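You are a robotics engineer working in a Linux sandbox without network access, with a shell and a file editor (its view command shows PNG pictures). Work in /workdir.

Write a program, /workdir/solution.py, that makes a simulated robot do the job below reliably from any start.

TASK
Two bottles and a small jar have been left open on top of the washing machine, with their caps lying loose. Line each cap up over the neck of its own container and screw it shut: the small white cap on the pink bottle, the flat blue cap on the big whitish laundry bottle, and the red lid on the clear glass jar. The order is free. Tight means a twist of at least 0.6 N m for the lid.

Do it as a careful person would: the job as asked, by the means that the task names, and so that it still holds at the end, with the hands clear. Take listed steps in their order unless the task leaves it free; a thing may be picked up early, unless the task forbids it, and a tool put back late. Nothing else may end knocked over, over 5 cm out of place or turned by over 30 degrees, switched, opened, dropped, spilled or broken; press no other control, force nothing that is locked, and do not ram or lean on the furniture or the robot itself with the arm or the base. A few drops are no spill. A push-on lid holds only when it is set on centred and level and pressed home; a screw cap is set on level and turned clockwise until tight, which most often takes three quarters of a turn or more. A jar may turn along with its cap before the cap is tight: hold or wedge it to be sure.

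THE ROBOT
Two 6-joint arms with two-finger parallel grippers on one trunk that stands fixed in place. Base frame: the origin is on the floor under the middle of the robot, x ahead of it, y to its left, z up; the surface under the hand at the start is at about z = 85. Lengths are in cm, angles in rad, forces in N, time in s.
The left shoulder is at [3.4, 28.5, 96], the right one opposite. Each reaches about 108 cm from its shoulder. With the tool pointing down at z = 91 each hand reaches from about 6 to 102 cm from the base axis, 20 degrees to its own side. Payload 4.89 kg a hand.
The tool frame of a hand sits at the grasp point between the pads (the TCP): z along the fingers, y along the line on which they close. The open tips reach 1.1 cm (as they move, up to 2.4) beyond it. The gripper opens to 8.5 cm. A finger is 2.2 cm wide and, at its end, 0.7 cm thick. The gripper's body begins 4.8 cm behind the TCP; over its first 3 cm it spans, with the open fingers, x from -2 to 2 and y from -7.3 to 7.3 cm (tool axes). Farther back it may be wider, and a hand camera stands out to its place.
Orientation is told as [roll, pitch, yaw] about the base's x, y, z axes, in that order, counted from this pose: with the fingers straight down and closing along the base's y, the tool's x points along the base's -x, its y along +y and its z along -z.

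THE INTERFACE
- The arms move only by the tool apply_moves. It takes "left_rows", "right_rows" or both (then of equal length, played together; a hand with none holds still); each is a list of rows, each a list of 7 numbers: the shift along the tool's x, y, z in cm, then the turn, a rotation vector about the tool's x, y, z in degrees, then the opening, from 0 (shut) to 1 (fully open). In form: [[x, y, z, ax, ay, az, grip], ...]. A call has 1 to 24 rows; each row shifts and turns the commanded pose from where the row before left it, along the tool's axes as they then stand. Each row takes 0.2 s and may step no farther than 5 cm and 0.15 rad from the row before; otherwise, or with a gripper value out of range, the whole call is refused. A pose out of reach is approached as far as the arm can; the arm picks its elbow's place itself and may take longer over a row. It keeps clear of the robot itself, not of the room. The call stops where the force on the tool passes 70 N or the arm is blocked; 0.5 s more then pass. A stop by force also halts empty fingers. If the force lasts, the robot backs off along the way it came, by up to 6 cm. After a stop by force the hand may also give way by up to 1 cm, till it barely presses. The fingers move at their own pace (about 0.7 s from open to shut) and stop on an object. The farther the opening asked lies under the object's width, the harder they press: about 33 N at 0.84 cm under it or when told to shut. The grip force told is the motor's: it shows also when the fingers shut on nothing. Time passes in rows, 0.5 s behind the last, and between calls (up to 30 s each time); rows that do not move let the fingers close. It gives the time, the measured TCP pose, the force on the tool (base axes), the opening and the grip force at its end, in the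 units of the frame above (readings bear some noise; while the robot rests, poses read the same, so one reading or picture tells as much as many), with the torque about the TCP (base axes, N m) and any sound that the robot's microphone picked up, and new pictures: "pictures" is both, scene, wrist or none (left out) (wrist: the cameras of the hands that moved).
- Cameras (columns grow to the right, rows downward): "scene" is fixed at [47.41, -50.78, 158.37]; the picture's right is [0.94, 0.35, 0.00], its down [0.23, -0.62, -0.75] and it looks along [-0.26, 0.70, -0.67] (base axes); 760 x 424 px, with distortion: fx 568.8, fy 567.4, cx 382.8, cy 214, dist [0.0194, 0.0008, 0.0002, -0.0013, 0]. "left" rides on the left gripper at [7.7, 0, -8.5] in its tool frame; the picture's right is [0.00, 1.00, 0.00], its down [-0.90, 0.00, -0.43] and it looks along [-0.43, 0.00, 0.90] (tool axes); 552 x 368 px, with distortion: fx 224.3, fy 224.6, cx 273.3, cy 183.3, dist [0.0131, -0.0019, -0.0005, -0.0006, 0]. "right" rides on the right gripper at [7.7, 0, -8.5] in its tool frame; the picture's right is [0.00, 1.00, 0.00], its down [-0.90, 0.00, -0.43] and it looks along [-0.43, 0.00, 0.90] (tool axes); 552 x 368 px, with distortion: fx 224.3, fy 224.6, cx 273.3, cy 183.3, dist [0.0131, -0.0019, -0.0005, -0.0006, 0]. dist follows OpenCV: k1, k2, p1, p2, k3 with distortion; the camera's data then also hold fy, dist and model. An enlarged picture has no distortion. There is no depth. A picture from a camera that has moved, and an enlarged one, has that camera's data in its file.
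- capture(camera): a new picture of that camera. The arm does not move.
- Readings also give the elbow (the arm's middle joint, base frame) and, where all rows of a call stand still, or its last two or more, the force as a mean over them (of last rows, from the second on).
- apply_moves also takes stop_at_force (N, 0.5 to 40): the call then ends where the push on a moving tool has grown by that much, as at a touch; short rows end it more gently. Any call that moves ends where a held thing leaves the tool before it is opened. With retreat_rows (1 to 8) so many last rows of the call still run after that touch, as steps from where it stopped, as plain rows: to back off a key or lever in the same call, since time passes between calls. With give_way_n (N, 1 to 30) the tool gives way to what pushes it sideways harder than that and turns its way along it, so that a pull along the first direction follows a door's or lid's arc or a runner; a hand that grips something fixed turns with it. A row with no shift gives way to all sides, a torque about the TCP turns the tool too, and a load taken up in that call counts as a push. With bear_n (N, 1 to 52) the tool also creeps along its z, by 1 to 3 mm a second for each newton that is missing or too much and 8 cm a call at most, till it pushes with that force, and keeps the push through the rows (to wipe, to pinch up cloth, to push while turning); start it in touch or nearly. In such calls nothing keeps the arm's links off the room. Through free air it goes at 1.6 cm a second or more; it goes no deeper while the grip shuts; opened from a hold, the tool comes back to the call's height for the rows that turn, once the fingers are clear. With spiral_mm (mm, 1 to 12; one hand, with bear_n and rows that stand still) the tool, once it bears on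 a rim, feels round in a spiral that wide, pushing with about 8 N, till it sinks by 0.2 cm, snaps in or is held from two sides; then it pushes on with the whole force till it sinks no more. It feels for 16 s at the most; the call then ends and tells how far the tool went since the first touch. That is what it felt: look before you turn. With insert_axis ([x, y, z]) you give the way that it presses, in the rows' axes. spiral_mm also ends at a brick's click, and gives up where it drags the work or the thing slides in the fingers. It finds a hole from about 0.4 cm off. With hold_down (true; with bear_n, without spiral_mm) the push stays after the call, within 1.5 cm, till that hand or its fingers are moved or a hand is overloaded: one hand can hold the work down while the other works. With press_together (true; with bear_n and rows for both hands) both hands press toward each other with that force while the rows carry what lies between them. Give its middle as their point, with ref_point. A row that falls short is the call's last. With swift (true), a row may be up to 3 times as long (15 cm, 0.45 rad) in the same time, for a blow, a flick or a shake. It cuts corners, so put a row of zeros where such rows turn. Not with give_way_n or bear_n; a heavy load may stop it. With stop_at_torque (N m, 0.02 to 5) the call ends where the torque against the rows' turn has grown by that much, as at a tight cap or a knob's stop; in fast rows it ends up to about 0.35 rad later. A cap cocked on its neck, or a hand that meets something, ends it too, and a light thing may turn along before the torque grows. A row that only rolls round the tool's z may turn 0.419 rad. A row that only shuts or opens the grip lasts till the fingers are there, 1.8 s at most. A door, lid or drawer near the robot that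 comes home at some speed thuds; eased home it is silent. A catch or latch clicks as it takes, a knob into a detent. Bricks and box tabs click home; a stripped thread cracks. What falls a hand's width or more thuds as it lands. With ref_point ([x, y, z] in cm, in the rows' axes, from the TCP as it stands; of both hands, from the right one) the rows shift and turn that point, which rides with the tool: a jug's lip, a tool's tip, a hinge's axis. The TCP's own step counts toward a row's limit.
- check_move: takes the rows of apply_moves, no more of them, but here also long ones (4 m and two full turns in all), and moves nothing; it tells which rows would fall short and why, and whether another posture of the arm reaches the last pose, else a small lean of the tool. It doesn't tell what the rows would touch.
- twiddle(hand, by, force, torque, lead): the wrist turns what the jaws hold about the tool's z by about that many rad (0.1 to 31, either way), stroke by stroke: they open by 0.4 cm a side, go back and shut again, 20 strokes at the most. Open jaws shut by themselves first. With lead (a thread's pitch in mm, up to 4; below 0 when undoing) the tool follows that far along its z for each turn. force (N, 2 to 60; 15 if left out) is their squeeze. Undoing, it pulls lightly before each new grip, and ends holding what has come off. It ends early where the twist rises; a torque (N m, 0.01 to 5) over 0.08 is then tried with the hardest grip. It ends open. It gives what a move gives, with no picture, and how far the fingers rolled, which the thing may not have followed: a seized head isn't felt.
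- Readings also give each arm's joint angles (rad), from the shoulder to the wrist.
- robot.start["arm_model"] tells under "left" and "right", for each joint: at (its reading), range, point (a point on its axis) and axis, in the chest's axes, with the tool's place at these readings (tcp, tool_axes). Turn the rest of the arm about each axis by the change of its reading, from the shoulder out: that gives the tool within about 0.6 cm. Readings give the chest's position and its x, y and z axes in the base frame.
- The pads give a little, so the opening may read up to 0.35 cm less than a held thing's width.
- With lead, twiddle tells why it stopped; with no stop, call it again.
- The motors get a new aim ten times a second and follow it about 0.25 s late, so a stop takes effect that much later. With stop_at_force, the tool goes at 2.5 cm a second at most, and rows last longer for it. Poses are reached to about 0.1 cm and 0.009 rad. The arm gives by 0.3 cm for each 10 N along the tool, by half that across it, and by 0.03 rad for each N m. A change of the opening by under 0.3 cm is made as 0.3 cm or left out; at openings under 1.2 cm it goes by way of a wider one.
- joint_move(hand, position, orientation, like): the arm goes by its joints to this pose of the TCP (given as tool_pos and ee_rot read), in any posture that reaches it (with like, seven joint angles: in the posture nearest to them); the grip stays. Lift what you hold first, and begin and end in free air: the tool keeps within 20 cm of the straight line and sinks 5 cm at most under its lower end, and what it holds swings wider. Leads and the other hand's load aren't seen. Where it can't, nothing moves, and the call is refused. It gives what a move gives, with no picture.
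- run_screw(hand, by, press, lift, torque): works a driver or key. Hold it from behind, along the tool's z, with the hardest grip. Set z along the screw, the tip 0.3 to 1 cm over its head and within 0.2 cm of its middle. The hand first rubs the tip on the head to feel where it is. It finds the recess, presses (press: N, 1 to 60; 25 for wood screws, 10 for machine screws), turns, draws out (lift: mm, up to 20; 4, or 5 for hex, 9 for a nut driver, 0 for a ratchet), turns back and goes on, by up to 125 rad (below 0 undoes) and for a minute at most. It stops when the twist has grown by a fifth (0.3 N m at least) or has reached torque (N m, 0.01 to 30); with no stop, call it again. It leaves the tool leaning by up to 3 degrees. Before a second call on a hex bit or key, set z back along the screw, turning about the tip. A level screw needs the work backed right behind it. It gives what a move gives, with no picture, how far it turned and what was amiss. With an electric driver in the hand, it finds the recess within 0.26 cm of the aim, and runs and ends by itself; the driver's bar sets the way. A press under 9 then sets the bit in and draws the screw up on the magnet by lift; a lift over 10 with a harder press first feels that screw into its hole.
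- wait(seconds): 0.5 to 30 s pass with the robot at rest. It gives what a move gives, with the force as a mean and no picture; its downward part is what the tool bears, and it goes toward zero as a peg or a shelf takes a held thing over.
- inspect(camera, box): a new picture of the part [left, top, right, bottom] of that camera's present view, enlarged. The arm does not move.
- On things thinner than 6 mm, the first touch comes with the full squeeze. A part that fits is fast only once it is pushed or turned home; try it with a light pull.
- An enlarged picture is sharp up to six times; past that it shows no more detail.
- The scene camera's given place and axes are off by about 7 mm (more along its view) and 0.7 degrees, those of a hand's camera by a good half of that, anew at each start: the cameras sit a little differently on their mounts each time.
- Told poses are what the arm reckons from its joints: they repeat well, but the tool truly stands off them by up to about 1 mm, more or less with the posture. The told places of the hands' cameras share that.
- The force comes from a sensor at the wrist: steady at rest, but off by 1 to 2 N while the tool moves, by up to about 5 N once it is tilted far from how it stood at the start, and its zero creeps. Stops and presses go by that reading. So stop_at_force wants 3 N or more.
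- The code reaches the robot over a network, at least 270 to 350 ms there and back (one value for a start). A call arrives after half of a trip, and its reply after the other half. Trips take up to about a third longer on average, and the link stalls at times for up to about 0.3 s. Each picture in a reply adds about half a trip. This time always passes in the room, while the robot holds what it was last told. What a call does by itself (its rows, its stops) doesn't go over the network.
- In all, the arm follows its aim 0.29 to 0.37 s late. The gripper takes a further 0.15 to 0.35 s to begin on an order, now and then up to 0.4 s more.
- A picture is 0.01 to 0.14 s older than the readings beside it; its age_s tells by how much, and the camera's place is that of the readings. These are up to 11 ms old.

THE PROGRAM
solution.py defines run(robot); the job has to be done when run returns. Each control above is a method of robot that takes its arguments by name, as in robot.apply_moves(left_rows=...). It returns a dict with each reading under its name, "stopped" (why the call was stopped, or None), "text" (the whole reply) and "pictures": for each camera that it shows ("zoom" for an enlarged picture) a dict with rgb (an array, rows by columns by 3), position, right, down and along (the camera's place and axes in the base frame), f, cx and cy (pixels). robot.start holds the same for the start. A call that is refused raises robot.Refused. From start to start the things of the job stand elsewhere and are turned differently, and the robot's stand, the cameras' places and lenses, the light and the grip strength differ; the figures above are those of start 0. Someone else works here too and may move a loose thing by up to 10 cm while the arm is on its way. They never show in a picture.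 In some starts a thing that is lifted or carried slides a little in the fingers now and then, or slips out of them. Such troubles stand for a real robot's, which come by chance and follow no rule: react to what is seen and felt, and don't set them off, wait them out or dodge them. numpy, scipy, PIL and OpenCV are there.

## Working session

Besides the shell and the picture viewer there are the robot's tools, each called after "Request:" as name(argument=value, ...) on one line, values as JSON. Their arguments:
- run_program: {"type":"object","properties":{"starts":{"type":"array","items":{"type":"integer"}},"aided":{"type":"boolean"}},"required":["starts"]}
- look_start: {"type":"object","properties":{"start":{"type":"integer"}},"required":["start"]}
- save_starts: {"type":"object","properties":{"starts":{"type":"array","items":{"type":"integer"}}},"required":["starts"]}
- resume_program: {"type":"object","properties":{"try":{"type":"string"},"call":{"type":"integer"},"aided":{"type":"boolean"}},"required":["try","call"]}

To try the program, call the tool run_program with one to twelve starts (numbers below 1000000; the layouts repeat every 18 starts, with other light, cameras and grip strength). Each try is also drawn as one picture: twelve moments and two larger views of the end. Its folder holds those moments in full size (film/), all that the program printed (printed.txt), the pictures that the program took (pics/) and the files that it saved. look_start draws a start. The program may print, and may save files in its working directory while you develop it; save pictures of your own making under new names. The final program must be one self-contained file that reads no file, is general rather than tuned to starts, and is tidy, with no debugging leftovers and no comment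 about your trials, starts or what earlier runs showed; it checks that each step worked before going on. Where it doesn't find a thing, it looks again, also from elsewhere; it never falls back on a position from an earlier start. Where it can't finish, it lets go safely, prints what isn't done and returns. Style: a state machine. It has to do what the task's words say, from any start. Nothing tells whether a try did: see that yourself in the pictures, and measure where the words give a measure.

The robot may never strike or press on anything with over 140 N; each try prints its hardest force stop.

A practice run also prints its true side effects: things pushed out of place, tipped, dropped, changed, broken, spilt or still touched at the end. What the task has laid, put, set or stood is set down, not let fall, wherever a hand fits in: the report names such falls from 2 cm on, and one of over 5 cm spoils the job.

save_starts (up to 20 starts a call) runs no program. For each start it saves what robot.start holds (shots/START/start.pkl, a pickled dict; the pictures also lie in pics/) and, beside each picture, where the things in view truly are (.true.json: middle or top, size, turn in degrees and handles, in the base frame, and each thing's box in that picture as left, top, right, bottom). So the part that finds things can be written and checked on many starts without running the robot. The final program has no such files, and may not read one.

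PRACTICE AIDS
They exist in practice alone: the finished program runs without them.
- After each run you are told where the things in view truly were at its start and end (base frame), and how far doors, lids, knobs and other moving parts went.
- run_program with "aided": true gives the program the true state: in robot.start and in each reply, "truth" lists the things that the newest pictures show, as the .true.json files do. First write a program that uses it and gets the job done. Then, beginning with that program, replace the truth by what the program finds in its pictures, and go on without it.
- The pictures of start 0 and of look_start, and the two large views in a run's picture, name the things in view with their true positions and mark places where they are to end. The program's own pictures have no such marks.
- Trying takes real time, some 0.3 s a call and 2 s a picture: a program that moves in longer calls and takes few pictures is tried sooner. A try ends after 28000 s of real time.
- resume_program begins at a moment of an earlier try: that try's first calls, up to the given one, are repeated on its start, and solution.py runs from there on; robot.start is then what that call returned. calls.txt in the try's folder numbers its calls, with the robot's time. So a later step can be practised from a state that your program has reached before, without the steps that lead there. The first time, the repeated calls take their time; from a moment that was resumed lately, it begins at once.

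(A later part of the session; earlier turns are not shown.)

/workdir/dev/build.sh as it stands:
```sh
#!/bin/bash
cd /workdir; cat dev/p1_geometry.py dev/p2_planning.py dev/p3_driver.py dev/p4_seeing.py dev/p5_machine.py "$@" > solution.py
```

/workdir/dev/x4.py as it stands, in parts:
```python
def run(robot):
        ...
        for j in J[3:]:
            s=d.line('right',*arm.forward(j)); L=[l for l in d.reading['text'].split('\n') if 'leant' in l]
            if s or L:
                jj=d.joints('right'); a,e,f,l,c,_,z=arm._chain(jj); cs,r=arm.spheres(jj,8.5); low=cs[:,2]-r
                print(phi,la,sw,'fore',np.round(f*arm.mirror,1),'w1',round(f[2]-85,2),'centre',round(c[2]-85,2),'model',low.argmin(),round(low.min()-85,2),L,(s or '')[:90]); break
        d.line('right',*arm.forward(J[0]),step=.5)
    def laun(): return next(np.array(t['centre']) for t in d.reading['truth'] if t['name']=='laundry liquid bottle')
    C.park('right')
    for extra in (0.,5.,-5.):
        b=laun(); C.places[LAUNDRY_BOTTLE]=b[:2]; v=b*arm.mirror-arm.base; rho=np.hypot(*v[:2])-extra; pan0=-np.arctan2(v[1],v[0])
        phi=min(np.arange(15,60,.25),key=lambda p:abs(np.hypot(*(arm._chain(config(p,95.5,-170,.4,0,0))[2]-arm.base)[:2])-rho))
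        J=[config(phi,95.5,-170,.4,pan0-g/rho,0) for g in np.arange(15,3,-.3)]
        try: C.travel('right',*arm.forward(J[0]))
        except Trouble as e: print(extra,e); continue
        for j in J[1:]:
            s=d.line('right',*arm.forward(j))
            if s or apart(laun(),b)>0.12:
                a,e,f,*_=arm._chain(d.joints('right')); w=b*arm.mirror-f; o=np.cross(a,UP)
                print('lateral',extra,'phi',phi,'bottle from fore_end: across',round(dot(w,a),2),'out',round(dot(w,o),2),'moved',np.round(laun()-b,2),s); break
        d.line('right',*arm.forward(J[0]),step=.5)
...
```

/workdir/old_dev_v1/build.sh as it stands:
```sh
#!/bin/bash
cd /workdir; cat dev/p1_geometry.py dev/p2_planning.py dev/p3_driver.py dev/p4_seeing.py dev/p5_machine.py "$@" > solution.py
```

Request:
run_program(starts=[14], aided=true)

```text
start 14: the program ran to its end; ended at 72 s after 40 calls; force stops 0; side effects: none; picture: runs/019_start14/film.png
truly, at the start (base frame, cm): polish remover bottle middle [54.4, 31.5, 92.4], turned 40.0 degrees; laundry liquid bottle middle [59.5, -3.5, 94.9], turned 148.0 degrees; blend jar middle [55.7, 20.8, 88.0], turned -33.0 degrees; fabric rinse bottle middle [67.4, 35.8, 141.2], turned -91.0 degrees; hand towel middle [61.5, 63.3, 115.2], its own corners [[51.1, 62.0, 103.3], [72.0, 61.3, 104.3], [70.9, 65.2, 103.7], [50.6, 63.9, 104.8]], 8% lying open; stain soak bottle middle [66.7, -17.8, 139.7], turned -82.0 degrees; wash powder box middle [67.9, -0.6, 140.5], turned -89.0 degrees; wash powder box middle [67.9, 17.9, 140.5], turned -89.0 degrees; lid middle [47.8, 23.0, 85.8], turned -90.0 degrees; stain soak bottle middle [66.9, -27.8, 139.7], turned -85.0 degrees; lid middle [46.8, -5.0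, 85.6], turned -90.0 degrees; lid middle [47.8, 8.0, 85.8], turned -90.0 degrees; washing machine soap drawer middle [33.7, 35.5, 77.0], slid to 0.0 (shut 0.0, open 20.0)
truly, at the end (base frame, cm): polish remover bottle middle [54.4, 31.5, 92.4], turned 40.0 degrees; laundry liquid bottle middle [63.8, -2.4, 94.9], turned 155.0 degrees; blend jar middle [55.7, 20.8, 88.0], turned -33.0 degrees; fabric rinse bottle middle [67.4, 35.8, 141.2], turned -91.0 degrees; stain soak bottle middle [66.9, -27.8, 139.7], turned -85.0 degrees; wash powder box middle [67.9, 17.9, 140.5], turned -89.0 degrees; stain soak bottle middle [66.7, -17.8, 139.7], turned -82.0 degrees; used towel middle [49.2, -44.1, 85.3], its own corners [[32.5, -29.5, 85.3], [34.6, -59.7, 85.4], [65.0, -58.1, 85.3], [62.7, -28.0, 85.4]], 100% lying open; hand towel middle [61.5, 63.3, 115.2], its own corners [[51.1, 62.0, 103.3], [72.0, 61.3, 104.3], [70.9, 65.2, 103.7], [50.6, 63.9, 104.8]], 8% lying open
truly, parts that move: washing machine soap drawer slides from 0 (shut) to 200 (open) mm: 0 at the start, 0 to 0 on the way, 0 at the end; tumble dryer water tank slides from 0 (shut) to 200 (open) mm: 0 at the start, 0 to 0 on the way, 0 at the end; washing machine program dial turns from 0 (shut) to 315 (open) degrees: 0 at the start, 0 to 0 on the way, 0 at the end; tumble dryer program dial turns from 0 (shut) to 315 (open) degrees: 0 at the start, 0 to 0 on the way, 0 at the end
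32 -175 0.4 fore [ 57.3 -36.9  91.9] w1 6.89 centre 7.81 model 24 2.3 ['the right forearm leant on something, up to 52 N'] 
42 -178 0.4 fore [ 65.6 -29.9  91.7] w1 6.67 centre 7.03 model 29 1.96 ['the right forearm leant on something, up to 7 N'] 
50 178 there is no free way for the right hand
56 172 there is no free way for the right hand
0.0 there is no free way for the right hand
5.0 there is no free way for the right hand
-5.0 there is no free way for the right hand
```

```bash
cd /workdir; sed -i 's/pan0-g\/rho/pan0+g\/rho/; s/95\.5/94.5/g; s/^PROBES=.*/PROBES=[(50,178,.4,-.25,0),(56,172,.4,-.3,0)]/' dev/x4.py; dev/build.sh dev/x4.py; python3 -c "import solution"
```

```text
(no output)
```

Request:
run_program(starts=[14], aided=true)

```text
start 14: the program ran to its end; ended at 92 s after 50 calls; force stops 0; side effects: none; picture: runs/020_start14/film.png
truly, at the start (base frame, cm): polish remover bottle middle [54.4, 31.5, 92.4], turned 40.0 degrees; laundry liquid bottle middle [59.5, -3.5, 94.9], turned 148.0 degrees; blend jar middle [55.7, 20.8, 88.0], turned -33.0 degrees; fabric rinse bottle middle [67.4, 35.8, 141.2], turned -91.0 degrees; hand towel middle [61.5, 63.3, 115.2], its own corners [[51.1, 62.0, 103.3], [72.0, 61.3, 104.3], [70.9, 65.2, 103.7], [50.6, 63.9, 104.8]], 8% lying open; stain soak bottle middle [66.7, -17.8, 139.7], turned -82.0 degrees; wash powder box middle [67.9, -0.6, 140.5], turned -89.0 degrees; wash powder box middle [67.9, 17.9, 140.5], turned -89.0 degrees; lid middle [47.8, 23.0, 85.8], turned -90.0 degrees; stain soak bottle middle [66.9, -27.8, 139.7], turned -85.0 degrees; lid middle [46.8, -5.0, 85.6], turned -90.0 degrees; lid middle [47.8, 8.0, 85.8], turned -90.0 degrees; washing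 machine soap drawer middle [33.7, 35.5, 77.0], slid to 0.0 (shut 0.0, open 20.0)
truly, at the end (base frame, cm): polish remover bottle middle [54.4, 31.5, 92.4], turned 40.0 degrees; laundry liquid bottle middle [59.5, -3.5, 94.9], turned 148.0 degrees; blend jar middle [55.7, 20.8, 88.0], turned -33.0 degrees; fabric rinse bottle middle [67.4, 35.8, 141.2], turned -91.0 degrees; washing machine soap drawer middle [33.7, 35.5, 77.0], slid to 0.0 (shut 0.0, open 20.0); wash powder box middle [67.9, 17.9, 140.5], turned -89.0 degrees; lid middle [47.8, 23.0, 85.8], turned -90.0 degrees; lid middle [47.8, 8.0, 85.8], turned -90.0 degrees; hand towel middle [61.5, 63.3, 115.2], its own corners [[51.1, 62.0, 103.3], [72.0, 61.3, 104.3], [70.9, 65.2, 103.7], [50.6, 63.9, 104.8]], 8% lying open; hand towel middle [3.5, 63.3, 115.2], its own corners [[-7.7, 61.7, 104.1], [13.1, 61.9, 103.8], [13.8, 64.7, 104.1], [-6.1, 64.7, 103.9]], 8% lying open
truly, parts that move: washing machine soap drawer slides from 0 (shut) to 200 (open) mm: 0 at the start, 0 to 0 on the way, 0 at the end; tumble dryer water tank slides from 0 (shut) to 200 (open) mm: 0 at the start, 0 to 0 on the way, 0 at the end; tumble dryer program dial turns from 0 (shut) to 315 (open) degrees: 0 at the start, 0 to 0 on the way, 0 at the end; washing machine program dial turns from 0 (shut) to 315 (open) degrees: 0 at the start, 0 to 0 on the way, 0 at the end
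50 178 0.4 fore [ 71.  -58.7  91.6] w1 6.6 centre 6.29 model 29 1.21 ['the right forearm leant on something, up to 23 N'] 
56 172 0.4 fore [ 74.1 -63.   91.5] w1 6.52 centre 5.14 model 29 0.06 ['the right forearm leant on something, up to 22 N'] 
0.0 the right hand did not get to its place (it fell short)
5.0 the right hand did not get to its place (it fell short)
-5.0 there is no free way for the right hand
```

```bash
cd /workdir; sed -i 's/-170,\.4/-90,1.57/g; s/^PROBES=.*/PROBES=[]/; s/np.arange(15,3,-.3)/np.arange(16,3,-.3)/; s/(0.,5.,-5.)/(0.,-4.,5.)/' dev/x4.py; dev/build.sh dev/x4.py; python3 -c "import solution"
```

```text
(no output)
```

Request:
run_program(starts=[14], aided=true)

```text
start 14: the program ran to its end; ended at 89 s after 57 calls; force stops 0; side effects: none; picture: runs/021_start14/film.png
truly, at the start (base frame, cm): polish remover bottle middle [54.4, 31.5, 92.4], turned 40.0 degrees; laundry liquid bottle middle [59.5, -3.5, 94.9], turned 148.0 degrees; blend jar middle [55.7, 20.8, 88.0], turned -33.0 degrees; fabric rinse bottle middle [67.4, 35.8, 141.2], turned -91.0 degrees; hand towel middle [61.5, 63.3, 115.2], its own corners [[51.1, 62.0, 103.3], [72.0, 61.3, 104.3], [70.9, 65.2, 103.7], [50.6, 63.9, 104.8]], 8% lying open; stain soak bottle middle [66.7, -17.8, 139.7], turned -82.0 degrees; wash powder box middle [67.9, -0.6, 140.5], turned -89.0 degrees; wash powder box middle [67.9, 17.9, 140.5], turned -89.0 degrees; lid middle [47.8, 23.0, 85.8], turned -90.0 degrees; stain soak bottle middle [66.9, -27.8, 139.7], turned -85.0 degrees; lid middle [46.8, -5.0, 85.6], turned -90.0 degrees; lid middle [47.8, 8.0, 85.8], turned -90.0 degrees; washing machine soap drawer middle [33.7, 35.5, 77.0], slid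 to 0.0 (shut 0.0, open 20.0)
truly, at the end (base frame, cm): polish remover bottle middle [54.4, 31.5, 92.4], turned 40.0 degrees; laundry liquid bottle middle [59.9, -3.7, 94.9], turned 149.0 degrees; blend jar middle [55.7, 20.8, 88.0], turned -33.0 degrees; lid middle [47.8, 23.0, 85.8], turned -90.0 degrees; lid middle [47.8, 8.0, 85.8], turned -90.0 degrees; washing machine soap drawer middle [33.7, 35.5, 77.0], slid to 0.0 (shut 0.0, open 20.0); fabric rinse bottle middle [67.4, 35.8, 141.2], turned -91.0 degrees; fabric rinse bottle middle [67.3, 46.6, 141.2], turned -91.0 degrees; hand towel middle [61.5, 63.3, 115.2], its own corners [[51.1, 62.0, 103.3], [72.0, 61.3, 104.3], [70.9, 65.2, 103.7], [50.6, 63.9, 104.8]], 8% lying open; wash powder box middle [67.9, 17.9, 140.5], turned -89.0 degrees; fabric rinse bottle middle [67.5, 57.5, 141.2], turned -92.0 degrees; lid middle [46.8, -5.0, 85.6], turned -90.0 degrees; dosing cup middle [70.0, -3.0, 88.0], turned -90.0 degrees
truly, parts that move: washing machine soap drawer slides from 0 (shut) to 200 (open) mm: 0 at the start, 0 to 0 on the way, 0 at the end; washing machine program dial turns from 0 (shut) to 315 (open) degrees: 0 at the start, 0 to 0 on the way, 0 at the end
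lateral 0.0 phi 50.75 bottle from fore_end: across 9.75 out -0.74 moved [ 0.1 -0.1  0. ] None
-4.0 there is no free way for the right hand
lateral 5.0 phi 44.75 bottle from fore_end: across 8.11 out 4.44 moved [ 0.3 -0.1  0. ] None
```

```bash
cd /workdir; for s in 6 7 9 11 13 14 16; do grep -m1 "'left': \[" runs/017_start$s/log.txt | cut -c1-420; done; python3 dev/stat.py SURVEY runs/017_start11 | head -2 | tr '|' '\n' | cut -c1-60 | paste - - - | head -30; python3 dev/stat.py FETCH,HOLD runs/017_start{11,13,14,16,9} | cut -c1-200
```

```text
   {'laund': [59.29, -0.36], 'pink ': [49.81, 26.67], 'jar': [52.1, 11.15], 'blue ': [37.91, 13.08], 'white': [37.89, -1.92], 'red l': [36.89, -14.9], 'dosin': [69.92, -8.1]} [ 25.75 -18.25] {'left': [-0.0, 0.12, -0.08, 0.06, 0.69, 0.2], 'right': [-0.46, 0.02, 0.46, 0.14, -0.14, -0.05]}
   {'laund': [53.04, -1.66], 'pink ': [47.12, 21.79], 'jar': [63.62, 18.71], 'blue ': [37.9, 16.36], 'white': [37.91, 1.35], 'red l': [36.91, -11.62], 'dosin': [70.02, -12.9]} [ 26. -23.] {'left': [0.06, 0.08, 0.26, -0.05, -0.04, 0.26], 'right': [-0.18, -0.02, 0.87, 0.03, -0.07, -0.06]}
   {'laund': [47.0, -2.64], 'pink ': [45.94, 28.87], 'jar': [49.7, 10.54], 'blue ': [37.91, 12.03], 'white': [37.9, -2.95], 'red l': [36.92, -15.94], 'dosin': [69.95, -7.82]} [ 25.75 -18.  ] {'left': [0.03, -0.35, 0.28, 0.23, -0.09, -0.27], 'right': [-0.26, 0.45, 0.06, 0.35, -0.46, 0.05]}
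   {'laund': [49.63, -13.44], 'pink ': [45.77, 18.78], 'jar': [60.75, 2.62], 'blue ': [38.05, 13.66], 'white': [38.05, -1.33], 'red l': [37.06, -14.37], 'dosin': [70.08, -8.08]} [ 26.   -17.75] {'left': [0.13, 0.8, 1.07, 1.09, -0.05, -0.24], 'right': [-0.05, -0.04, -0.55, -0.16, 0.18, 0.1]}
   {'laund': [52.96, -13.1], 'pink ': [47.68, 15.94], 'jar': [62.22, 7.45], 'blue ': [38.09, 13.21], 'white': [38.09, -1.79], 'red l': [37.13, -14.76], 'dosin': [70.26, -7.97]} [ 26.25 -18.  ] {'left': [-0.19, -0.15, 0.68, 0.23, 0.48, 0.27], 'right': [-0.03, -0.62, 0.62, 0.13, -0.58, 0.39]}
   {'laund': [59.44, -3.63], 'pink ': [54.41, 31.5], 'jar': [55.71, 20.76], 'blue ': [47.72, 22.95], 'white': [47.69, 7.91], 'red l': [46.65, -5.13], 'dosin': [70.19, -3.15]} [ 26. -13.] {'left': [0.16, -0.19, 0.79, 0.23, 0.52, 0.21], 'right': [0.33, -0.45, 0.29, -0.03, 0.23, 0.25]}
   {'laund': [56.46, -11.66], 'pink ': [63.4, 22.64], 'jar': [61.81, 10.6], 'blue ': [45.12, 18.11], 'white': [45.1, 3.05], 'red l': [44.08, -9.92], 'dosin': [70.21, -7.97]} [ 26.25 -18.  ] {'left': [0.19, -0.28, -0.12, -0.44, -0.16, -0.13], 'right': [0.04, -0.46, 0.5, 0.18, 0.08, 0.5]}
runs/017_start11 	 SURVE #4r62 laun e(+0.02,-0.24) c0.98 s0.968 	 #5r77 pink e(-22.21,-31.30) c0.37 s0.998 NO 
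 #6r72 pink e(-21.49,-31.30) c0.36 s0.986 NO 	 #7r62 jar e(+3.47,-1.60) c0.90 s1.069 	 #8r62 jar e(+0.02,-0.45) c0.46 s1.004 NO 
 #9r62 blue e(+0.27,-0.45) c0.98 s1.004 	 #10r62 blue e(+30.48,-23.32) c0.30 s1.015 NO 	 #11r62 white e(+0.27,-0.30) c0.99 s1.012 
 #12r62 white e(+27.68,+1.72) c0.16 s0.970 NO 	 #13r62 red e(+0.28,-0.12) c0.90 s0.989 	 #15l72 laun e(-21.70,+39.87) c0.42 s1.012 NO 
 #16l62 pink e(+0.05,+0.05) c0.96 s1.004 	 #17l62 pink e(-23.89,-12.74) c0.14 s1.010 NO 	 #18l62 jar e(+0.91,-1.25) c0.92 s0.936 
 #19l62 jar e(+0.91,-1.25) c0.94 s0.937 	 #20l62 jar e(-18.33,+10.77) c0.14 s1.003 NO 	 #21l62 blue e(-0.16,-0.01) c0.99 s1.019 
 #22l62 white e(-0.28,-0.22) c1.00 s1.023 	 #23l62 red e(-13.87,+26.78) c0.33 s1.019 NO 	 #27l69 laun e(+5.69,+20.08) c1.00 s1.021 
 #28l66 laun e(+12.81,+16.45) c0.60 s0.985 	 #29l62 pink e(-16.73,-11.03) c0.23 s1.005 NO 	 #30l62 jar e(+0.34,+0.09) c1.00 s1.016 
 #31l62 blue e(+0.05,+0.37) c0.98 s1.017 	 #32l62 white e(-0.04,+0.16) c1.00 s1.020 	 #33l62 red e(-0.13,-0.01) c0.97 s1.018 
 #34l62 cup e(+nan,+nan) c0.99 s0.990 	 #35l62 cup e(+nan,+nan) c0.41 s0.959 NO 	 #38l62 laun e(+11.28,+18.30) c0.11 s1.023 NO 
 #39l75 laun e(-0.26,-0.43) c1.00 s1.005 	 #40l62 pink e(-0.10,+0.12) c1.00 s0.980 	 #41l62 jar e(-0.04,-0.25) c1.00 s1.014 
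 #42l62 blue e(-0.24,+0.02) c1.00 s1.017 	 #43l62 white e(+24.87,+5.58) c0.27 s1.007 NO 	 #44l62 cup e(+nan,+nan) c0.88 s0.993 
 #49r62 laun e(+0.02,-0.04) c0.89 s0.982 	 #50r62 pink e(-14.94,-12.27) c0.22 s1.025 NO 	 #51r62 jar e(+0.01,-0.08) c1.00 s0.993 
 #52r62 blue e(+0.18,-0.15) c0.99 s1.001 	 #53r62 white e(+0.19,-0.08) c0.97 s1.011 	 #54r62 red e(+0.19,+0.04) c0.92 s0.992 
 #55r62 cup e(+nan,+nan) c0.87 s1.022 	 #58r62 laun e(+7.16,+17.61) c0.17 s1.007 NO 	 #59r62 pink e(+0.35,+0.06) c0.96 s1.009 
 #60r62 jar e(+0.30,+0.05) c0.78 s0.994 	 #61r62 blue e(+32.12,-20.76) c0.17 s1.005 NO 	 #62r62 white e(+25.77,+2.70) c0.36 s0.994 NO 
 #63r62 cup e(+nan,+nan) c0.96 s1.025 	 	
runs/017_start11 
 HOLD #70l120 laun e(-0.06,-0.46) c0.81 s0.993 | 
 FETCH #78l150 blue e(+0.65,+0.11) c0.94 s1.002 | 
 HOLD #115l121 laun e(+0.04,-0.50) c0.85 s0.992 | 
 FETCH #123l152 blue e(+0.54,-0.20) c0.97 s0.999 | 
 HOLD #189r62 blue e(+0.15,+0.10) c0.83 s1.022 | 
 HOLD #228r110 pink e(+0.10,-0.02) c0.91 s1.016 | 
 FETCH #234r133 white e(+0.08,-0.04) c0.80 s1.030 | 
 HOLD #296r110 pink e(+0.12,-0.02) c0.89 s1.011 | 
 FETCH #302r134 white e(+0.05,-0.03) c1.00 s1.017 | 
 HOLD #344r110 white e(+0.09,-0.06) c0.81 s1.012 | 
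 HOLD #383l126 jar e(+3.05,-3.47) c0.07 s0.996 NO | #386r110 jar e(+3.94,-3.36) c0.21 s1.016 NO | #389r81 jar e(+4.31,-2.88) c0.07 s1.011 NO | !! Mishap('the jar is not where it was') 
 HOLD #408l126 jar e(+0.16,+0.80) c0.98 s0.963 | #411r110 jar e(+0.11,-0.01) c1.00 s1.004 | 
 FETCH #424r135 red e(+0.07,-0.04) c0.91 s1.002 | 
 HOLD #481l140 red e(+0.31,+1.05) c0.99 s0.939 | #483r110 red e(+0.12,-0.03) c0.87 s1.003 |
runs/017_start13 
 HOLD #72l118 laun e(+0.05,+0.07) c1.00 s0.987 | 
 FETCH #86l147 blue e(+0.09,+0.04) c0.99 s1.008 | 
 HOLD #141r117 pink e(+0.03,+0.06) c0.92 s1.007 | 
 FETCH #148r144 white e(-0.02,+0.04) c0.87 s1.020 | 
 HOLD #196l123 jar e(+0.01,+0.07) c0.96 s0.995 | 
 FETCH #207r145 red e(-0.02,+0.02) c0.95 s0.991 |
runs/017_start14 
 HOLD #68l120 laun e(-0.01,-0.09) c1.00 s0.997 | 
 FETCH #81l148 blue e(+0.08,-0.16) c0.97 s1.025 | 
 HOLD #153l62 pink e(+0.01,-0.05) c1.00 s1.019 | 
 FETCH #163l147 white e(-0.21,-0.18) c0.82 s1.026 | 
 HOLD #244l123 jar e(+0.18,-0.02) c0.80 s1.008 | 
 HOLD #293l124 jar e(+0.01,+0.03) c0.95 s1.008 | 
 FETCH #300r141 red e(-0.04,-0.10) c0.97 s1.013 | 
 HOLD #385l131 red e(-0.06,-0.10) c0.95 s1.017 |
runs/017_start16 
 HOLD #70l113 laun e(+0.05,+0.24) c0.82 s0.988 | 
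 FETCH #83l139 blue e(+0.03,+0.19) c0.97 s1.011 | 
 HOLD #144r117 pink e(-0.02,+0.14) c0.92 s0.971 | 
 FETCH #159r142 white e(-0.08,+0.09) c0.81 s1.024 | 
 HOLD #210l115 jar e(-0.04,+0.13) c0.88 s1.002 | 
 HOLD #233l118 jar e(-0.06,-0.08) c0.97 s1.001 | 
 FETCH #240r144 red e(+0.03,+0.01) c0.96 s0.995 | 
 HOLD #294l123 red e(-0.26,+0.13) c0.80 s1.003 |
runs/017_start9 
 HOLD #68r113 laun e(-0.05,+0.26) c0.99 s0.992 NO | #70r113 laun e(+0.09,+0.22) c0.96 s1.011 | 
 FETCH #78r139 blue e(+0.08,+0.23) c0.93 s1.008 | 
 HOLD #143r114 blue e(-0.10,+0.19) c1.00 s1.013 | 
 HOLD #183l121 jar e(-0.05,+0.14) c0.95 s0.996 | 
 FETCH #188r139 red e(+0.06,+0.22) c0.97 s0.998 | 
 HOLD #245l132 red e(+0.09,+0.18) c0.94 s0.991 | 
 HOLD #310l105 white e(-0.19,+0.08) c0.94 s1.021 | 
 HOLD #336l62 pink e(-0.02,+0.16) c0.93 s1.005 | 
 FETCH #341l141 white e(-0.06,+0.08) c0.90 s1.011 | 
 HOLD #402r113 white e(-0.07,+0.19) c0.98 s1.011 |
```

```bash
cd /workdir; grep -n -B12 -A8 "no free way" runs/017_start13/log.txt | grep -v truth | cut -c1-200;  grep "cpu=" runs/017_start13/log.txt; sed -n 460,466p runs/017_start7/log.txt | cut -c1-300
```

```text
439-  #254 t=493.6 r n=1  p=[35.92, -30.01, 121.94] yaw=35 F=[0.5, 0.5, -0.4] T=[-0.08, -0.01, 0.0] w=8.51
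440-  #255 t=495.3 l n=3  p=[53.95, 1.14, 87.86] yaw=67 F=[1.1, 0.9, 0.9] T=[0.17, 0.04, -0.08] w=6.14
443-  #256 t=498.9 l n=13  p=[62.48, 8.39, 87.87] yaw=67 F=[1.5, 0.5, 0.8] T=[0.19, 0.06, -0.13] w=6.14
446-  #257 t=500.4 l n=2  p=[62.49, 8.38, 87.51] yaw=68 F=[1.3, 0.8, 3.4] T=[0.23, -0.03, -0.06] w=6.14
449-  #258 t=502.1 l n=1  p=[62.49, 8.38, 87.51] yaw=68 F=[1.4, 0.8, 2.7] T=[0.25, 0.03, -0.11] w=8.51
450-  #259 t=504.6 l n=7  p=[65.25, 15.12, 90.77] yaw=68 F=[1.1, 0.6, 2.3] T=[0.22, 0.02, -0.08] w=8.51
451:  !! Trouble('there is no free way for the left hand')
452-RECOVER
453-  #260 t=515.4 l n=20  p=[58.25, 19.05, 95.31] yaw=-65 F=[0.8, -0.2, 0.4] T=[0.04, 0.12, -0.03] w=8.51
454-  #261 t=517.1 l n=3  p=[56.4, 19.92, 101.32] yaw=-71 F=[0.3, -0.5, 0.1] T=[0.07, 0.05, -0.02] w=8.51
455-  #262 t=520.6 l n=11  p=[40.12, 26.05, 128.09] yaw=-60 F=[0.0, 0.0, -0.2] T=[0.02, 0.0, -0.01] w=8.51
456-SURVEY
457-  #263 capture {'camera': 'right'}
458-  #264 inspect {'camera': 'right', 'box': [269, 200, 331, 262]}
459-     find r=2.15 h=20.08 guess=[ 52.98 -12.81] -> [ 53.   -12.77] cover=0.88 scale=1.015 ok
  t=70 #66 cap laund r az-8 dip20 [ 53.  -13.1]->[ 51.5 -10.5] [128, -202] cpu=2
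  t=214 #135 cap pink  l az-142 dip20 [47.7 16. ]->[47.7 16. ] [210, -120] cpu=6
  t=346 #192 cap jar l az-112 dip24u [62.1  7.4]->[53.7  0.3] [68, 15] cpu=1
     find r=2.71 h=4.65 guess=[63.62 18.75] -> [63.64 18.72] cover=1.00 scale=1.003 ok
   {'laund': [49.95, -0.49], 'pink ': [47.2, 21.77], 'jar': [63.64, 18.72], 'dosin': [69.85, -12.91], 'red l': [48.94, 9.09], 'white': [35.84, 4.78], 'blue ': [37.79, 16.52]} [ 26. -23.] {'left': [0.06, 0.08, 0.26, -0.05, -0.04, 0.26], 'right': [-0.18, -0.02, 0.87, 0.03, -0.07, -0.06]}
CHOOSE
  t=415 #270 cap laund l az-135 dip10u [49.9 -0.5]->[49.9 -0.5] [195, -135] cpu=3
HOLD
  !! Trouble('there is no free way for the left hand')
RECOVER
```

```bash
cd /workdir && ls -la . dev && cat dev/build.sh && wc -l dev/p*.py && cat dev/p1_geometry.py
```

```text
.:
total 128
drwxr-xr-x 10 agent agent  4096 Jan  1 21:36 .
drwxr-xr-x 22 root  root   4096 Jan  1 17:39 ..
drwx------  3 agent agent  4096 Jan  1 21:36 .config
drwxr-xr-x  3 agent agent  4096 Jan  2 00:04 dev
drwxr-xr-x  3 agent agent  4096 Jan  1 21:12 old_dev_v1
drwxr-xr-x  2 agent agent  4096 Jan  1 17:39 pics
drwxr-xr-x 46 agent agent  4096 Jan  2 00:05 runs
drwxr-xr-x 20 agent agent  4096 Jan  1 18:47 shots
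-rw-r--r--  1 agent agent 85501 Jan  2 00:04 solution.py
drwxr-xr-x  3 agent agent  4096 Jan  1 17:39 start0
-rw-r--r--  1 agent agent   676 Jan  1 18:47 tools_list.py
drwxr-xr-x  3 agent agent  4096 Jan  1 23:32 v

dev:
total 232
drwxr-xr-x  3 agent agent  4096 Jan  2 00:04 .
drwxr-xr-x 10 agent agent  4096 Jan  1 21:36 ..
-rw-r--r--  1 agent agent  3481 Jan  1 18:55 base.py
-rwxr-xr-x  1 agent agent   261 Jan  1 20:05 both.sh
-rwxr-xr-x  1 agent agent   138 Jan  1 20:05 build.sh
-rw-r--r--  1 agent agent  3051 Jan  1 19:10 dbg.py
-rw-r--r--  1 agent agent   278 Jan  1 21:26 ed.py
-rw-r--r--  1 agent agent  7455 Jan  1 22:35 fake.py
-rw-r--r--  1 agent agent   786 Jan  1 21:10 lib.py
-rw-r--r--  1 agent agent  3690 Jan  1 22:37 log.py
-rw-r--r--  1 agent agent  1422 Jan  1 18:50 m1.py
-rw-r--r--  1 agent agent  1051 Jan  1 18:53 m2.py
-rw-r--r--  1 agent agent   804 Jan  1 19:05 m3.py
-rw-r--r--  1 agent agent   305 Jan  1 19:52 m4.py
-rw-r--r--  1 agent agent   591 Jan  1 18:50 mont.py
drwxr-xr-x  2 agent agent  4096 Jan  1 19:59 old
-rw-r--r--  1 agent agent 14193 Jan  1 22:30 p1_geometry.py
-rw-r--r--  1 agent agent 22741 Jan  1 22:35 p2_planning.py
-rw-r--r--  1 agent agent  5657 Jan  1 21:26 p3_driver.py
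-rw-r--r--  1 agent agent 16708 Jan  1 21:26 p4_seeing.py
-rw-r--r--  1 agent agent 23489 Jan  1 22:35 p5_machine.py
-rw-r--r--  1 agent agent   543 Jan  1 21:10 pic.py
-rw-r--r--  1 agent agent  4776 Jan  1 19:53 q1.py
-rw-r--r--  1 agent agent  1560 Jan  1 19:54 q2.py
-rw-r--r--  1 agent agent  1532 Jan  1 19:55 q3.py
-rw-r--r--  1 agent agent  2343 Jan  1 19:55 q4.py
-rw-r--r--  1 agent agent  1488 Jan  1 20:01 q5.py
-rw-r--r--  1 agent agent  1447 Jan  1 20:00 q6.py
-rw-r--r--  1 agent agent   798 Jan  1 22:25 slide.py
-rw-r--r--  1 agent agent  1330 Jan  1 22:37 stage.py
-rw-r--r--  1 agent agent  1220 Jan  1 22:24 stat.py
-rw-r--r--  1 agent agent  1393 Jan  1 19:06 t1.py
-rw-r--r--  1 agent agent  1646 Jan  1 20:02 t2.py
-rw-r--r--  1 agent agent   932 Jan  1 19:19 t3.py
-rw-r--r--  1 agent agent  2123 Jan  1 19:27 x1.py
-rw-r--r--  1 agent agent   908 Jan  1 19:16 x2.py
-rw-r--r--  1 agent agent  1736 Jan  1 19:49 x3.py
-rw-r--r--  1 agent agent  2713 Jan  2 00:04 x4.py
#!/bin/bash
cd /workdir; cat dev/p1_geometry.py dev/p2_planning.py dev/p3_driver.py dev/p4_seeing.py dev/p5_machine.py "$@" > solution.py
  317 dev/p1_geometry.py
  428 dev/p2_planning.py
  123 dev/p3_driver.py
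  317 dev/p4_seeing.py
  480 dev/p5_machine.py
    6 dev/pic.py
 1671 total
"""Screws three loose caps onto their containers on top of the washing machine.

For each container one hand holds it from the side while the other sets the cap
on from above and turns it until the wrist feels that it is tight.  A thing that
stands too cramped for this is first moved aside, and is put back afterwards.
Everything is found in the hand cameras' pictures, and every move is checked
beforehand against a model of the arms, the room and the things on the top.

Lengths are in cm, forces in N, torques in N m; places are in the base frame.
"""
import functools
import itertools
from dataclasses import dataclass, replace
from enum import Enum, auto

import cv2
import numpy as np
from scipy.optimize import least_squares
from scipy.spatial.distance import cdist
from scipy.spatial.transform import Rotation

# ------------------------------------------------------------------ the things

HANDS = ("left", "right")
OTHER = {"left": "right", "right": "left"}
OPEN = 8.5
UP = np.array([0.0, 0.0, 1.0])
TOP_Z = 85.0


@dataclass(frozen=True)
class Mark:
    """How a thing shows from above."""
    circles: tuple   # level circles on it as (radius, height), the plainest first
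    least: tuple     # bounds of the Lab colour inside the first, counted from white
    most: tuple

    @property
    def height(self):
        return self.circles[0][1]

    @property
    def radii(self):
        return np.array([radius for radius, _ in self.circles])

    def raised(self, rise):
        return replace(self, circles=tuple((radius, height + rise) for radius, height in self.circles))


@dataclass(frozen=True)
class Thing:
    """An upright round thing."""
    name: str
    outline: tuple            # a stack of (radius, height of the upper end)
    mark: Mark
    hold_height: float = 0.0  # where holding pads cross its axis
    hold_ahead: float = 0.0   # how far beyond the holding hand's TCP that is
    hold_dips: tuple = ()     # degrees by which holding fingers may point down

    @property
    def radius(self):
        return self.outline[0][0]

    @property
    def height(self):
        return self.outline[-1][1]


@dataclass(frozen=True)
class Job:
    container: Thing
    cap: Thing
    rim: float           # height of the neck's rim
    least_twist: float   # enough where the fingers slip on the cap


PINK_BOTTLE = Thing(
    "pink bottle", ((2.7, 10.8), (2.2, 11.9), (1.6, 15.5)),
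    Mark(((1.21, 14.8), (1.57, 13.15)), (-100, 0.5, -20), (-10, 40, 10)), 7.8, 0.8, (20, 30, 40))
LAUNDRY_BOTTLE = Thing(
    "laundry bottle", ((4.2, 13.5), (3.7, 14.6), (3.1, 15.9), (2.5, 17.0), (2.2, 20.5)),
    Mark(((1.81, 19.8), (2.17, 18.05)), (-100, -8, -18), (-10, 3, 8)), 11.2, -0.1, (10, 20, 30))
JAR = Thing(
    "jar", ((3.2, 3.9), (2.7, 6.6)),
    Mark(((2.71, 4.65), (2.39, 4.65)), (-55, -9, -12), (15, 6, 12)), 2.1, 0.9, (24, 30, 41, 65, 90))
WHITE_CAP = Thing(
    "white cap", ((1.6, 1.6),),
    Mark(((1.55, 1.55), (1.6, 0.2)), (-45, -4, -14), (25, 6, 16)), 1.35, 1.6, (60, 75))
BLUE_CAP = Thing(
    "blue cap", ((2.2, 1.6),),
    Mark(((2.15, 1.5), (2.22, 0.12)), (-60, -30, -50), (15, -2, -5)), 1.35, 1.45, (60, 75))
RED_LID = Thing(
    "red lid", ((2.7, 1.3),),
    Mark(((2.67, 1.3), (2.73, 0.12)), (-60, 6, 2), (15, 50, 50)), 1.25, 1.4, (60, 75))
DOSING_CUP = Thing("dosing cup", ((3.1, 6.1),), Mark(((2.9, 6.0),), (-100, -30, -50), (-8, -1, -5)))

JOBS = (
    Job(LAUNDRY_BOTTLE, BLUE_CAP, 19.8, 0.5),
    Job(PINK_BOTTLE, WHITE_CAP, 14.8, 0.45),
    Job(JAR, RED_LID, 6.0, 0.65),
)

# -------------------------------------------------------------------- geometry

FINGERS_DOWN = np.diag([-1.0, 1.0, -1.0])
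CAMERA_PLACE = np.array([7.7, 0.0, -8.5])   # of a hand camera, in the tool frame


def turn(axis, degrees):
    return Rotation.from_euler(axis, degrees, degrees=True).as_matrix()


def attitude(azimuth, dip=90.0, camera_up=False):
    """Tool axes for fingers that point toward an azimuth and dip below the level."""
    axes = turn("z", azimuth) @ turn("y", dip - 90.0) @ FINGERS_DOWN
    return axes @ np.diag([-1.0, -1.0, 1.0]) if camera_up else axes


def at_height(xy, height):
    return np.array([xy[0], xy[1], TOP_Z + height])


def unit(vector):
    return vector / np.linalg.norm(vector, axis=-1, keepdims=True)


def dot(a, b):
    return np.sum(a * b, axis=-1)


def ring(count):
    """Level unit vectors all round."""
    angles = np.arange(count) * 2 * np.pi / count
    return np.stack([np.cos(angles), np.sin(angles), np.zeros(count)], axis=-1)


def apart(a, b):
    return np.linalg.norm(a - b, axis=-1)


def tip_reach(width):
    """How far the finger tips reach beyond the TCP at this opening."""
    return np.sqrt(33.05 - (width / 2 - 0.55) ** 2) - 3.3


def hand_spheres(width):
    """The gripper with its camera as rows of x, y, z, radius in the tool frame."""
    half, tip = width / 2, tip_reach(width)
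    knuckle = np.array([half + 0.85, tip - 4.4])
    heel = np.array([min(half + 2.7, 6.7), tip - 5.0])
    hinge = np.array([6.1 + 0.06 * width, -7.0 - 0.2 * width])
    rows = []
    for side in (-1, 1):
        for x in (-0.6, 0.6):
            rows.append((x, side * (half + 0.4), tip - 0.5, 0.55))
            rows += [(x, side * (half + 0.7), tip - back, 0.75) for back in (1.4, 2.4, 3.4)]
            outer = [knuckle, *np.linspace(heel, hinge, 4)]
            rows += [(x, side * y, z, 0.85) for y, z in outer]
            inner = np.linspace(knuckle, (1.3, -7.9), 5)
            rows += [(2.1 * x, side * y, z, 0.75) for y, z in inner]
        rows += [(0, side * 1.0, -6.3, 1.7), (0, side * 2.5, -8.3, 2.0)]
        for y in (side * 0.8,):
            rows += [(-4.5, y, z, 1.15) for z in (-9.3, -11.2)]
            rows += [(x, y, z, 1.05) for x, z in ((7.3, -9.6), (8.4, -9.1), (7.9, -10.8), (9.0, -10.3))]
    rows += [(5.5, 0, -11.4, 1.1), (0, 0, -12.3, 3.9), (0, 0, -14.8, 3.9)]
    return np.array(rows)


class Arm:
    """Closed-form kinematics of one arm; the right one is the left one mirrored."""

    JOINTS = (0, 1, 3, 4, 5, 6)
    BULGES = np.array([(0, 0, -12.3, 3.9), (8.1, 0, -9.9, 2.6), (-4.2, 0, -10.2, 2.6),
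                       (0, -6.3, -8.0, 2.9), (0, 6.3, -8.0, 2.9), (0, -4.5, 0, 1.5), (0, 4.5, 0, 1.5)])
    UPPER_ARM_OFFSET = 13.8

    def __init__(self, hand, start):
        model = start["arm_model"][hand]
        point, axis = np.array(model["point"]), np.array(model["axis"])
        self.mirror = np.array([1.0, 1.0 if hand == "left" else -1.0, 1.0])
        self.base = (point[0] + start["chest position"]) * self.mirror
        self.upper = np.linalg.norm(np.cross(point[3] - point[1], axis[1]))
        self.fore = np.linalg.norm(np.cross(point[4] - point[3], axis[1]))
        self.offset = abs(dot(point[5] - point[0], axis[1]))
        self.wrist = abs(dot(point[6] - point[5], axis[5]))
        self.tool = abs(dot(np.array(model["tcp"]) - point[5], axis[6]))
        limits = np.array(model["range"])[list(self.JOINTS)]
        self.low, self.high = limits[:, 0] + 0.08, limits[:, 1] - 0.08
        self.low[2], self.low[4], self.high[4] = 0.35, 0.3, np.pi - 0.3

    def allows(self, joints):
        """Whether the joints are in range, the wrist is well out from the shoulder and the gripper off the arm."""
        across, elbow_at, fore_end, _, centre, *_ = self._chain(joints)
        position, axes = self.forward(joints)
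        bulges = (position[..., None, :] + self.BULGES[:, :3] @ np.swapaxes(axes, -1, -2)) * self.mirror
        allowed = np.all((joints >= self.low) & (joints <= self.high), axis=-1)
        allowed &= dot(centre - self.base, np.cross(across, UP)) >= 6.0
        inward = self.UPPER_ARM_OFFSET * across
        for end, other_end, least in ((fore_end, elbow_at, 6.0), (elbow_at - inward, self.base - inward, 10.0)):
            offsets, way = bulges - end[..., None, :], unit(other_end - end)[..., None, :]
            gaps = apart(offsets, np.maximum(dot(offsets, way), 0)[..., None] * way) - self.BULGES[:, 3]
            allowed &= np.all(gaps >= least, axis=-1)
        return allowed

    def inverse(self, position, axes):
        """Joint angles for tool poses; those out of reach break the joints' limits."""
        x_axis, z_axis = axes[..., 0] * self.mirror, axes[..., 2] * self.mirror
        centre = position * self.mirror - self.tool * z_axis - self.base
        x_axis, z_axis, centre = np.broadcast_arrays(x_axis, z_axis, centre)
        span = np.maximum(np.hypot(centre[..., 0], centre[..., 1]), self.offset)
        pan = -np.arctan2(centre[..., 1], centre[..., 0]) - np.arcsin(self.offset / span)
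        out, across = self._plane(pan)
        link = unit(np.cross(z_axis, across) + 1e-12)
        pitch = np.arctan2(-link[..., 2], dot(link, out))
        reach = dot(centre - self.wrist * link, out)
        rise = (centre - self.wrist * link)[..., 2]
        cosine = (reach ** 2 + rise ** 2 - self.upper ** 2 - self.fore ** 2) / (2 * self.upper * self.fore)
        elbow = np.arccos(np.clip(cosine, -1, 1))
        lift = np.arctan2(reach, rise) - np.arctan2(self.fore * np.sin(elbow), self.upper + self.fore * np.cos(elbow))
        bend = (lift + elbow - pitch - self.low[3]) % (2 * np.pi) + self.low[3]
        swing = np.arccos(np.clip(-dot(z_axis, across), -1, 1))
        roll = np.arctan2(dot(z_axis, np.cross(link, x_axis)), -dot(link, x_axis))
        return np.stack([pan, lift, elbow, bend, swing, roll], axis=-1)

    @staticmethod
    def _plane(pan):
        cos, sin, zero = np.cos(pan), np.sin(pan), np.zeros_like(pan)
        return np.stack([cos, -sin, zero], axis=-1), np.stack([sin, cos, zero], axis=-1)

    def _chain(self, joints):
        out, across = self._plane(joints[..., 0])
        lift, elbow, bend, swing, roll = (joints[..., i, None] for i in range(1, 6))
        elbow_at = self.base + self.upper * (out * np.sin(lift) + UP * np.cos(lift))
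        fore_end = elbow_at + self.fore * (out * np.sin(lift + elbow) + UP * np.cos(lift + elbow))
        link = out * np.cos(lift + elbow - bend) - UP * np.sin(lift + elbow - bend)
        z_axis = -across * np.cos(swing) - np.cross(link, across) * np.sin(swing)
        x_axis = -link * np.cos(roll) + np.cross(z_axis, link) * np.sin(roll)
        centre = fore_end - self.offset * across + self.wrist * link
        return across, elbow_at, fore_end, link, centre, x_axis, z_axis

    def forward(self, joints):
        """The TCP's place and the tool's axes."""
        *_, centre, x_axis, z_axis = self._chain(joints)
        x_axis, z_axis = x_axis * self.mirror, z_axis * self.mirror
        axes = np.stack([x_axis, np.cross(z_axis, x_axis), z_axis], axis=-1)
        return centre * self.mirror + self.tool * z_axis, axes

    def spheres(self, joints, width, load=()):
        """Centres and radii of spheres that cover the arm, the hand and its load."""
        across, elbow_at, fore_end, link, centre, _, z_axis = self._chain(joints)
        inward = self.UPPER_ARM_OFFSET * across
        tubes = (
            (0.75 * self.base + 0.25 * elbow_at - inward, elbow_at - inward, 5.5, 6),
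            (elbow_at - 14.7 * across, elbow_at - 1.0 * across, 6.2, 3),
            (elbow_at - 0.7 * across, fore_end - 0.7 * across, 4.5, 10),
            (fore_end + 1.3 * across, fore_end - self.offset * across, 4.4, 5),
            (centre - (self.wrist + 2.0) * link, centre + 1.0 * link, 4.4, 5),
            (centre - 2.0 * z_axis, centre + 7.0 * z_axis, 4.3, 4),
        )
        centres = [np.linspace(a, b, n, axis=-2) * self.mirror for a, b, _, n in tubes]
        radii = [np.full(n, radius) for *_, radius, n in tubes]
        position, axes = self.forward(joints)
        hand = np.vstack([hand_spheres(width), *load])
        centres.append(position[..., None, :] + hand[:, :3] @ np.swapaxes(axes, -1, -2))
        return np.concatenate(centres, axis=-2), np.concatenate(radii + [hand[:, 3]])


@dataclass
class Room:
    """The fixed surroundings, measured from the washer top's front right corner."""
    corner: np.ndarray
    doubt: float = 0.0   # how far off the corner may be

    SIZE = (54.5, 59.5)
    SHELF_FRONT, SHELF_UNDERSIDE = 33.8, 42.0
    BACK_WALL, LEFT_WALL = 55.5, 74.0   # up to the plug and to the towels
    DOOR = (-51.0, 40.0)                # the open door stands behind and to the left of this
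    MAST, MAST_RADIUS = (-11.0, 0.0), 4.5

    def on_top(self, xy, border):
        inside = np.asarray(xy) - self.corner
        return np.all((inside >= border) & (inside <= np.array(self.SIZE) - border), axis=-1)

    def distance(self, points):
        """To the shelf, the walls, the door and the robot's mast."""
        x, y = points[..., 0] - self.corner[0], points[..., 1] - self.corner[1]
        shelf = box_distance(self.SHELF_FRONT - x - self.doubt, TOP_Z + self.SHELF_UNDERSIDE - points[..., 2])
        door = box_distance(x - self.DOOR[0], self.DOOR[1] - y)
        walls = np.minimum(np.minimum(self.BACK_WALL - x, self.LEFT_WALL - y), door) - self.doubt
        return np.minimum(np.minimum(shelf, walls), apart(points[..., :2], self.MAST) - self.MAST_RADIUS)


def box_distance(a, b):
    """Signed distance to the quadrant where both a and b are below zero."""
    return np.hypot(np.maximum(a, 0), np.maximum(b, 0)) + np.minimum(np.maximum(a, b), 0)


def thing_distance(points, thing, xy):
    radial = np.hypot(points[..., 0] - xy[0], points[..., 1] - xy[1])
    height = points[..., 2] - TOP_Z
    return np.min([box_distance(radial - radius, height - top) for radius, top in thing.outline], axis=0)


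def gaps_to(body, other):
    """The gap from each sphere of a body, in any number of poses, to another body."""
    (centres, radii), (other_centres, other_radii) = body, other
    gaps = cdist(centres.reshape(-1, 3), other_centres) - other_radii
    return gaps.min(axis=1).reshape(centres.shape[:-1]) - radii


def arm_gaps(body, other):
    """The same between two arms, whose links the robot keeps farther apart than their hands."""
    return gaps_to(*((centres, radii + 1.3 * (radii > 4.0)) for centres, radii in (body, other)))


def joined(*bodies):
    return np.vstack([centres for centres, _ in bodies]), np.hstack([radii for _, radii in bodies])
```

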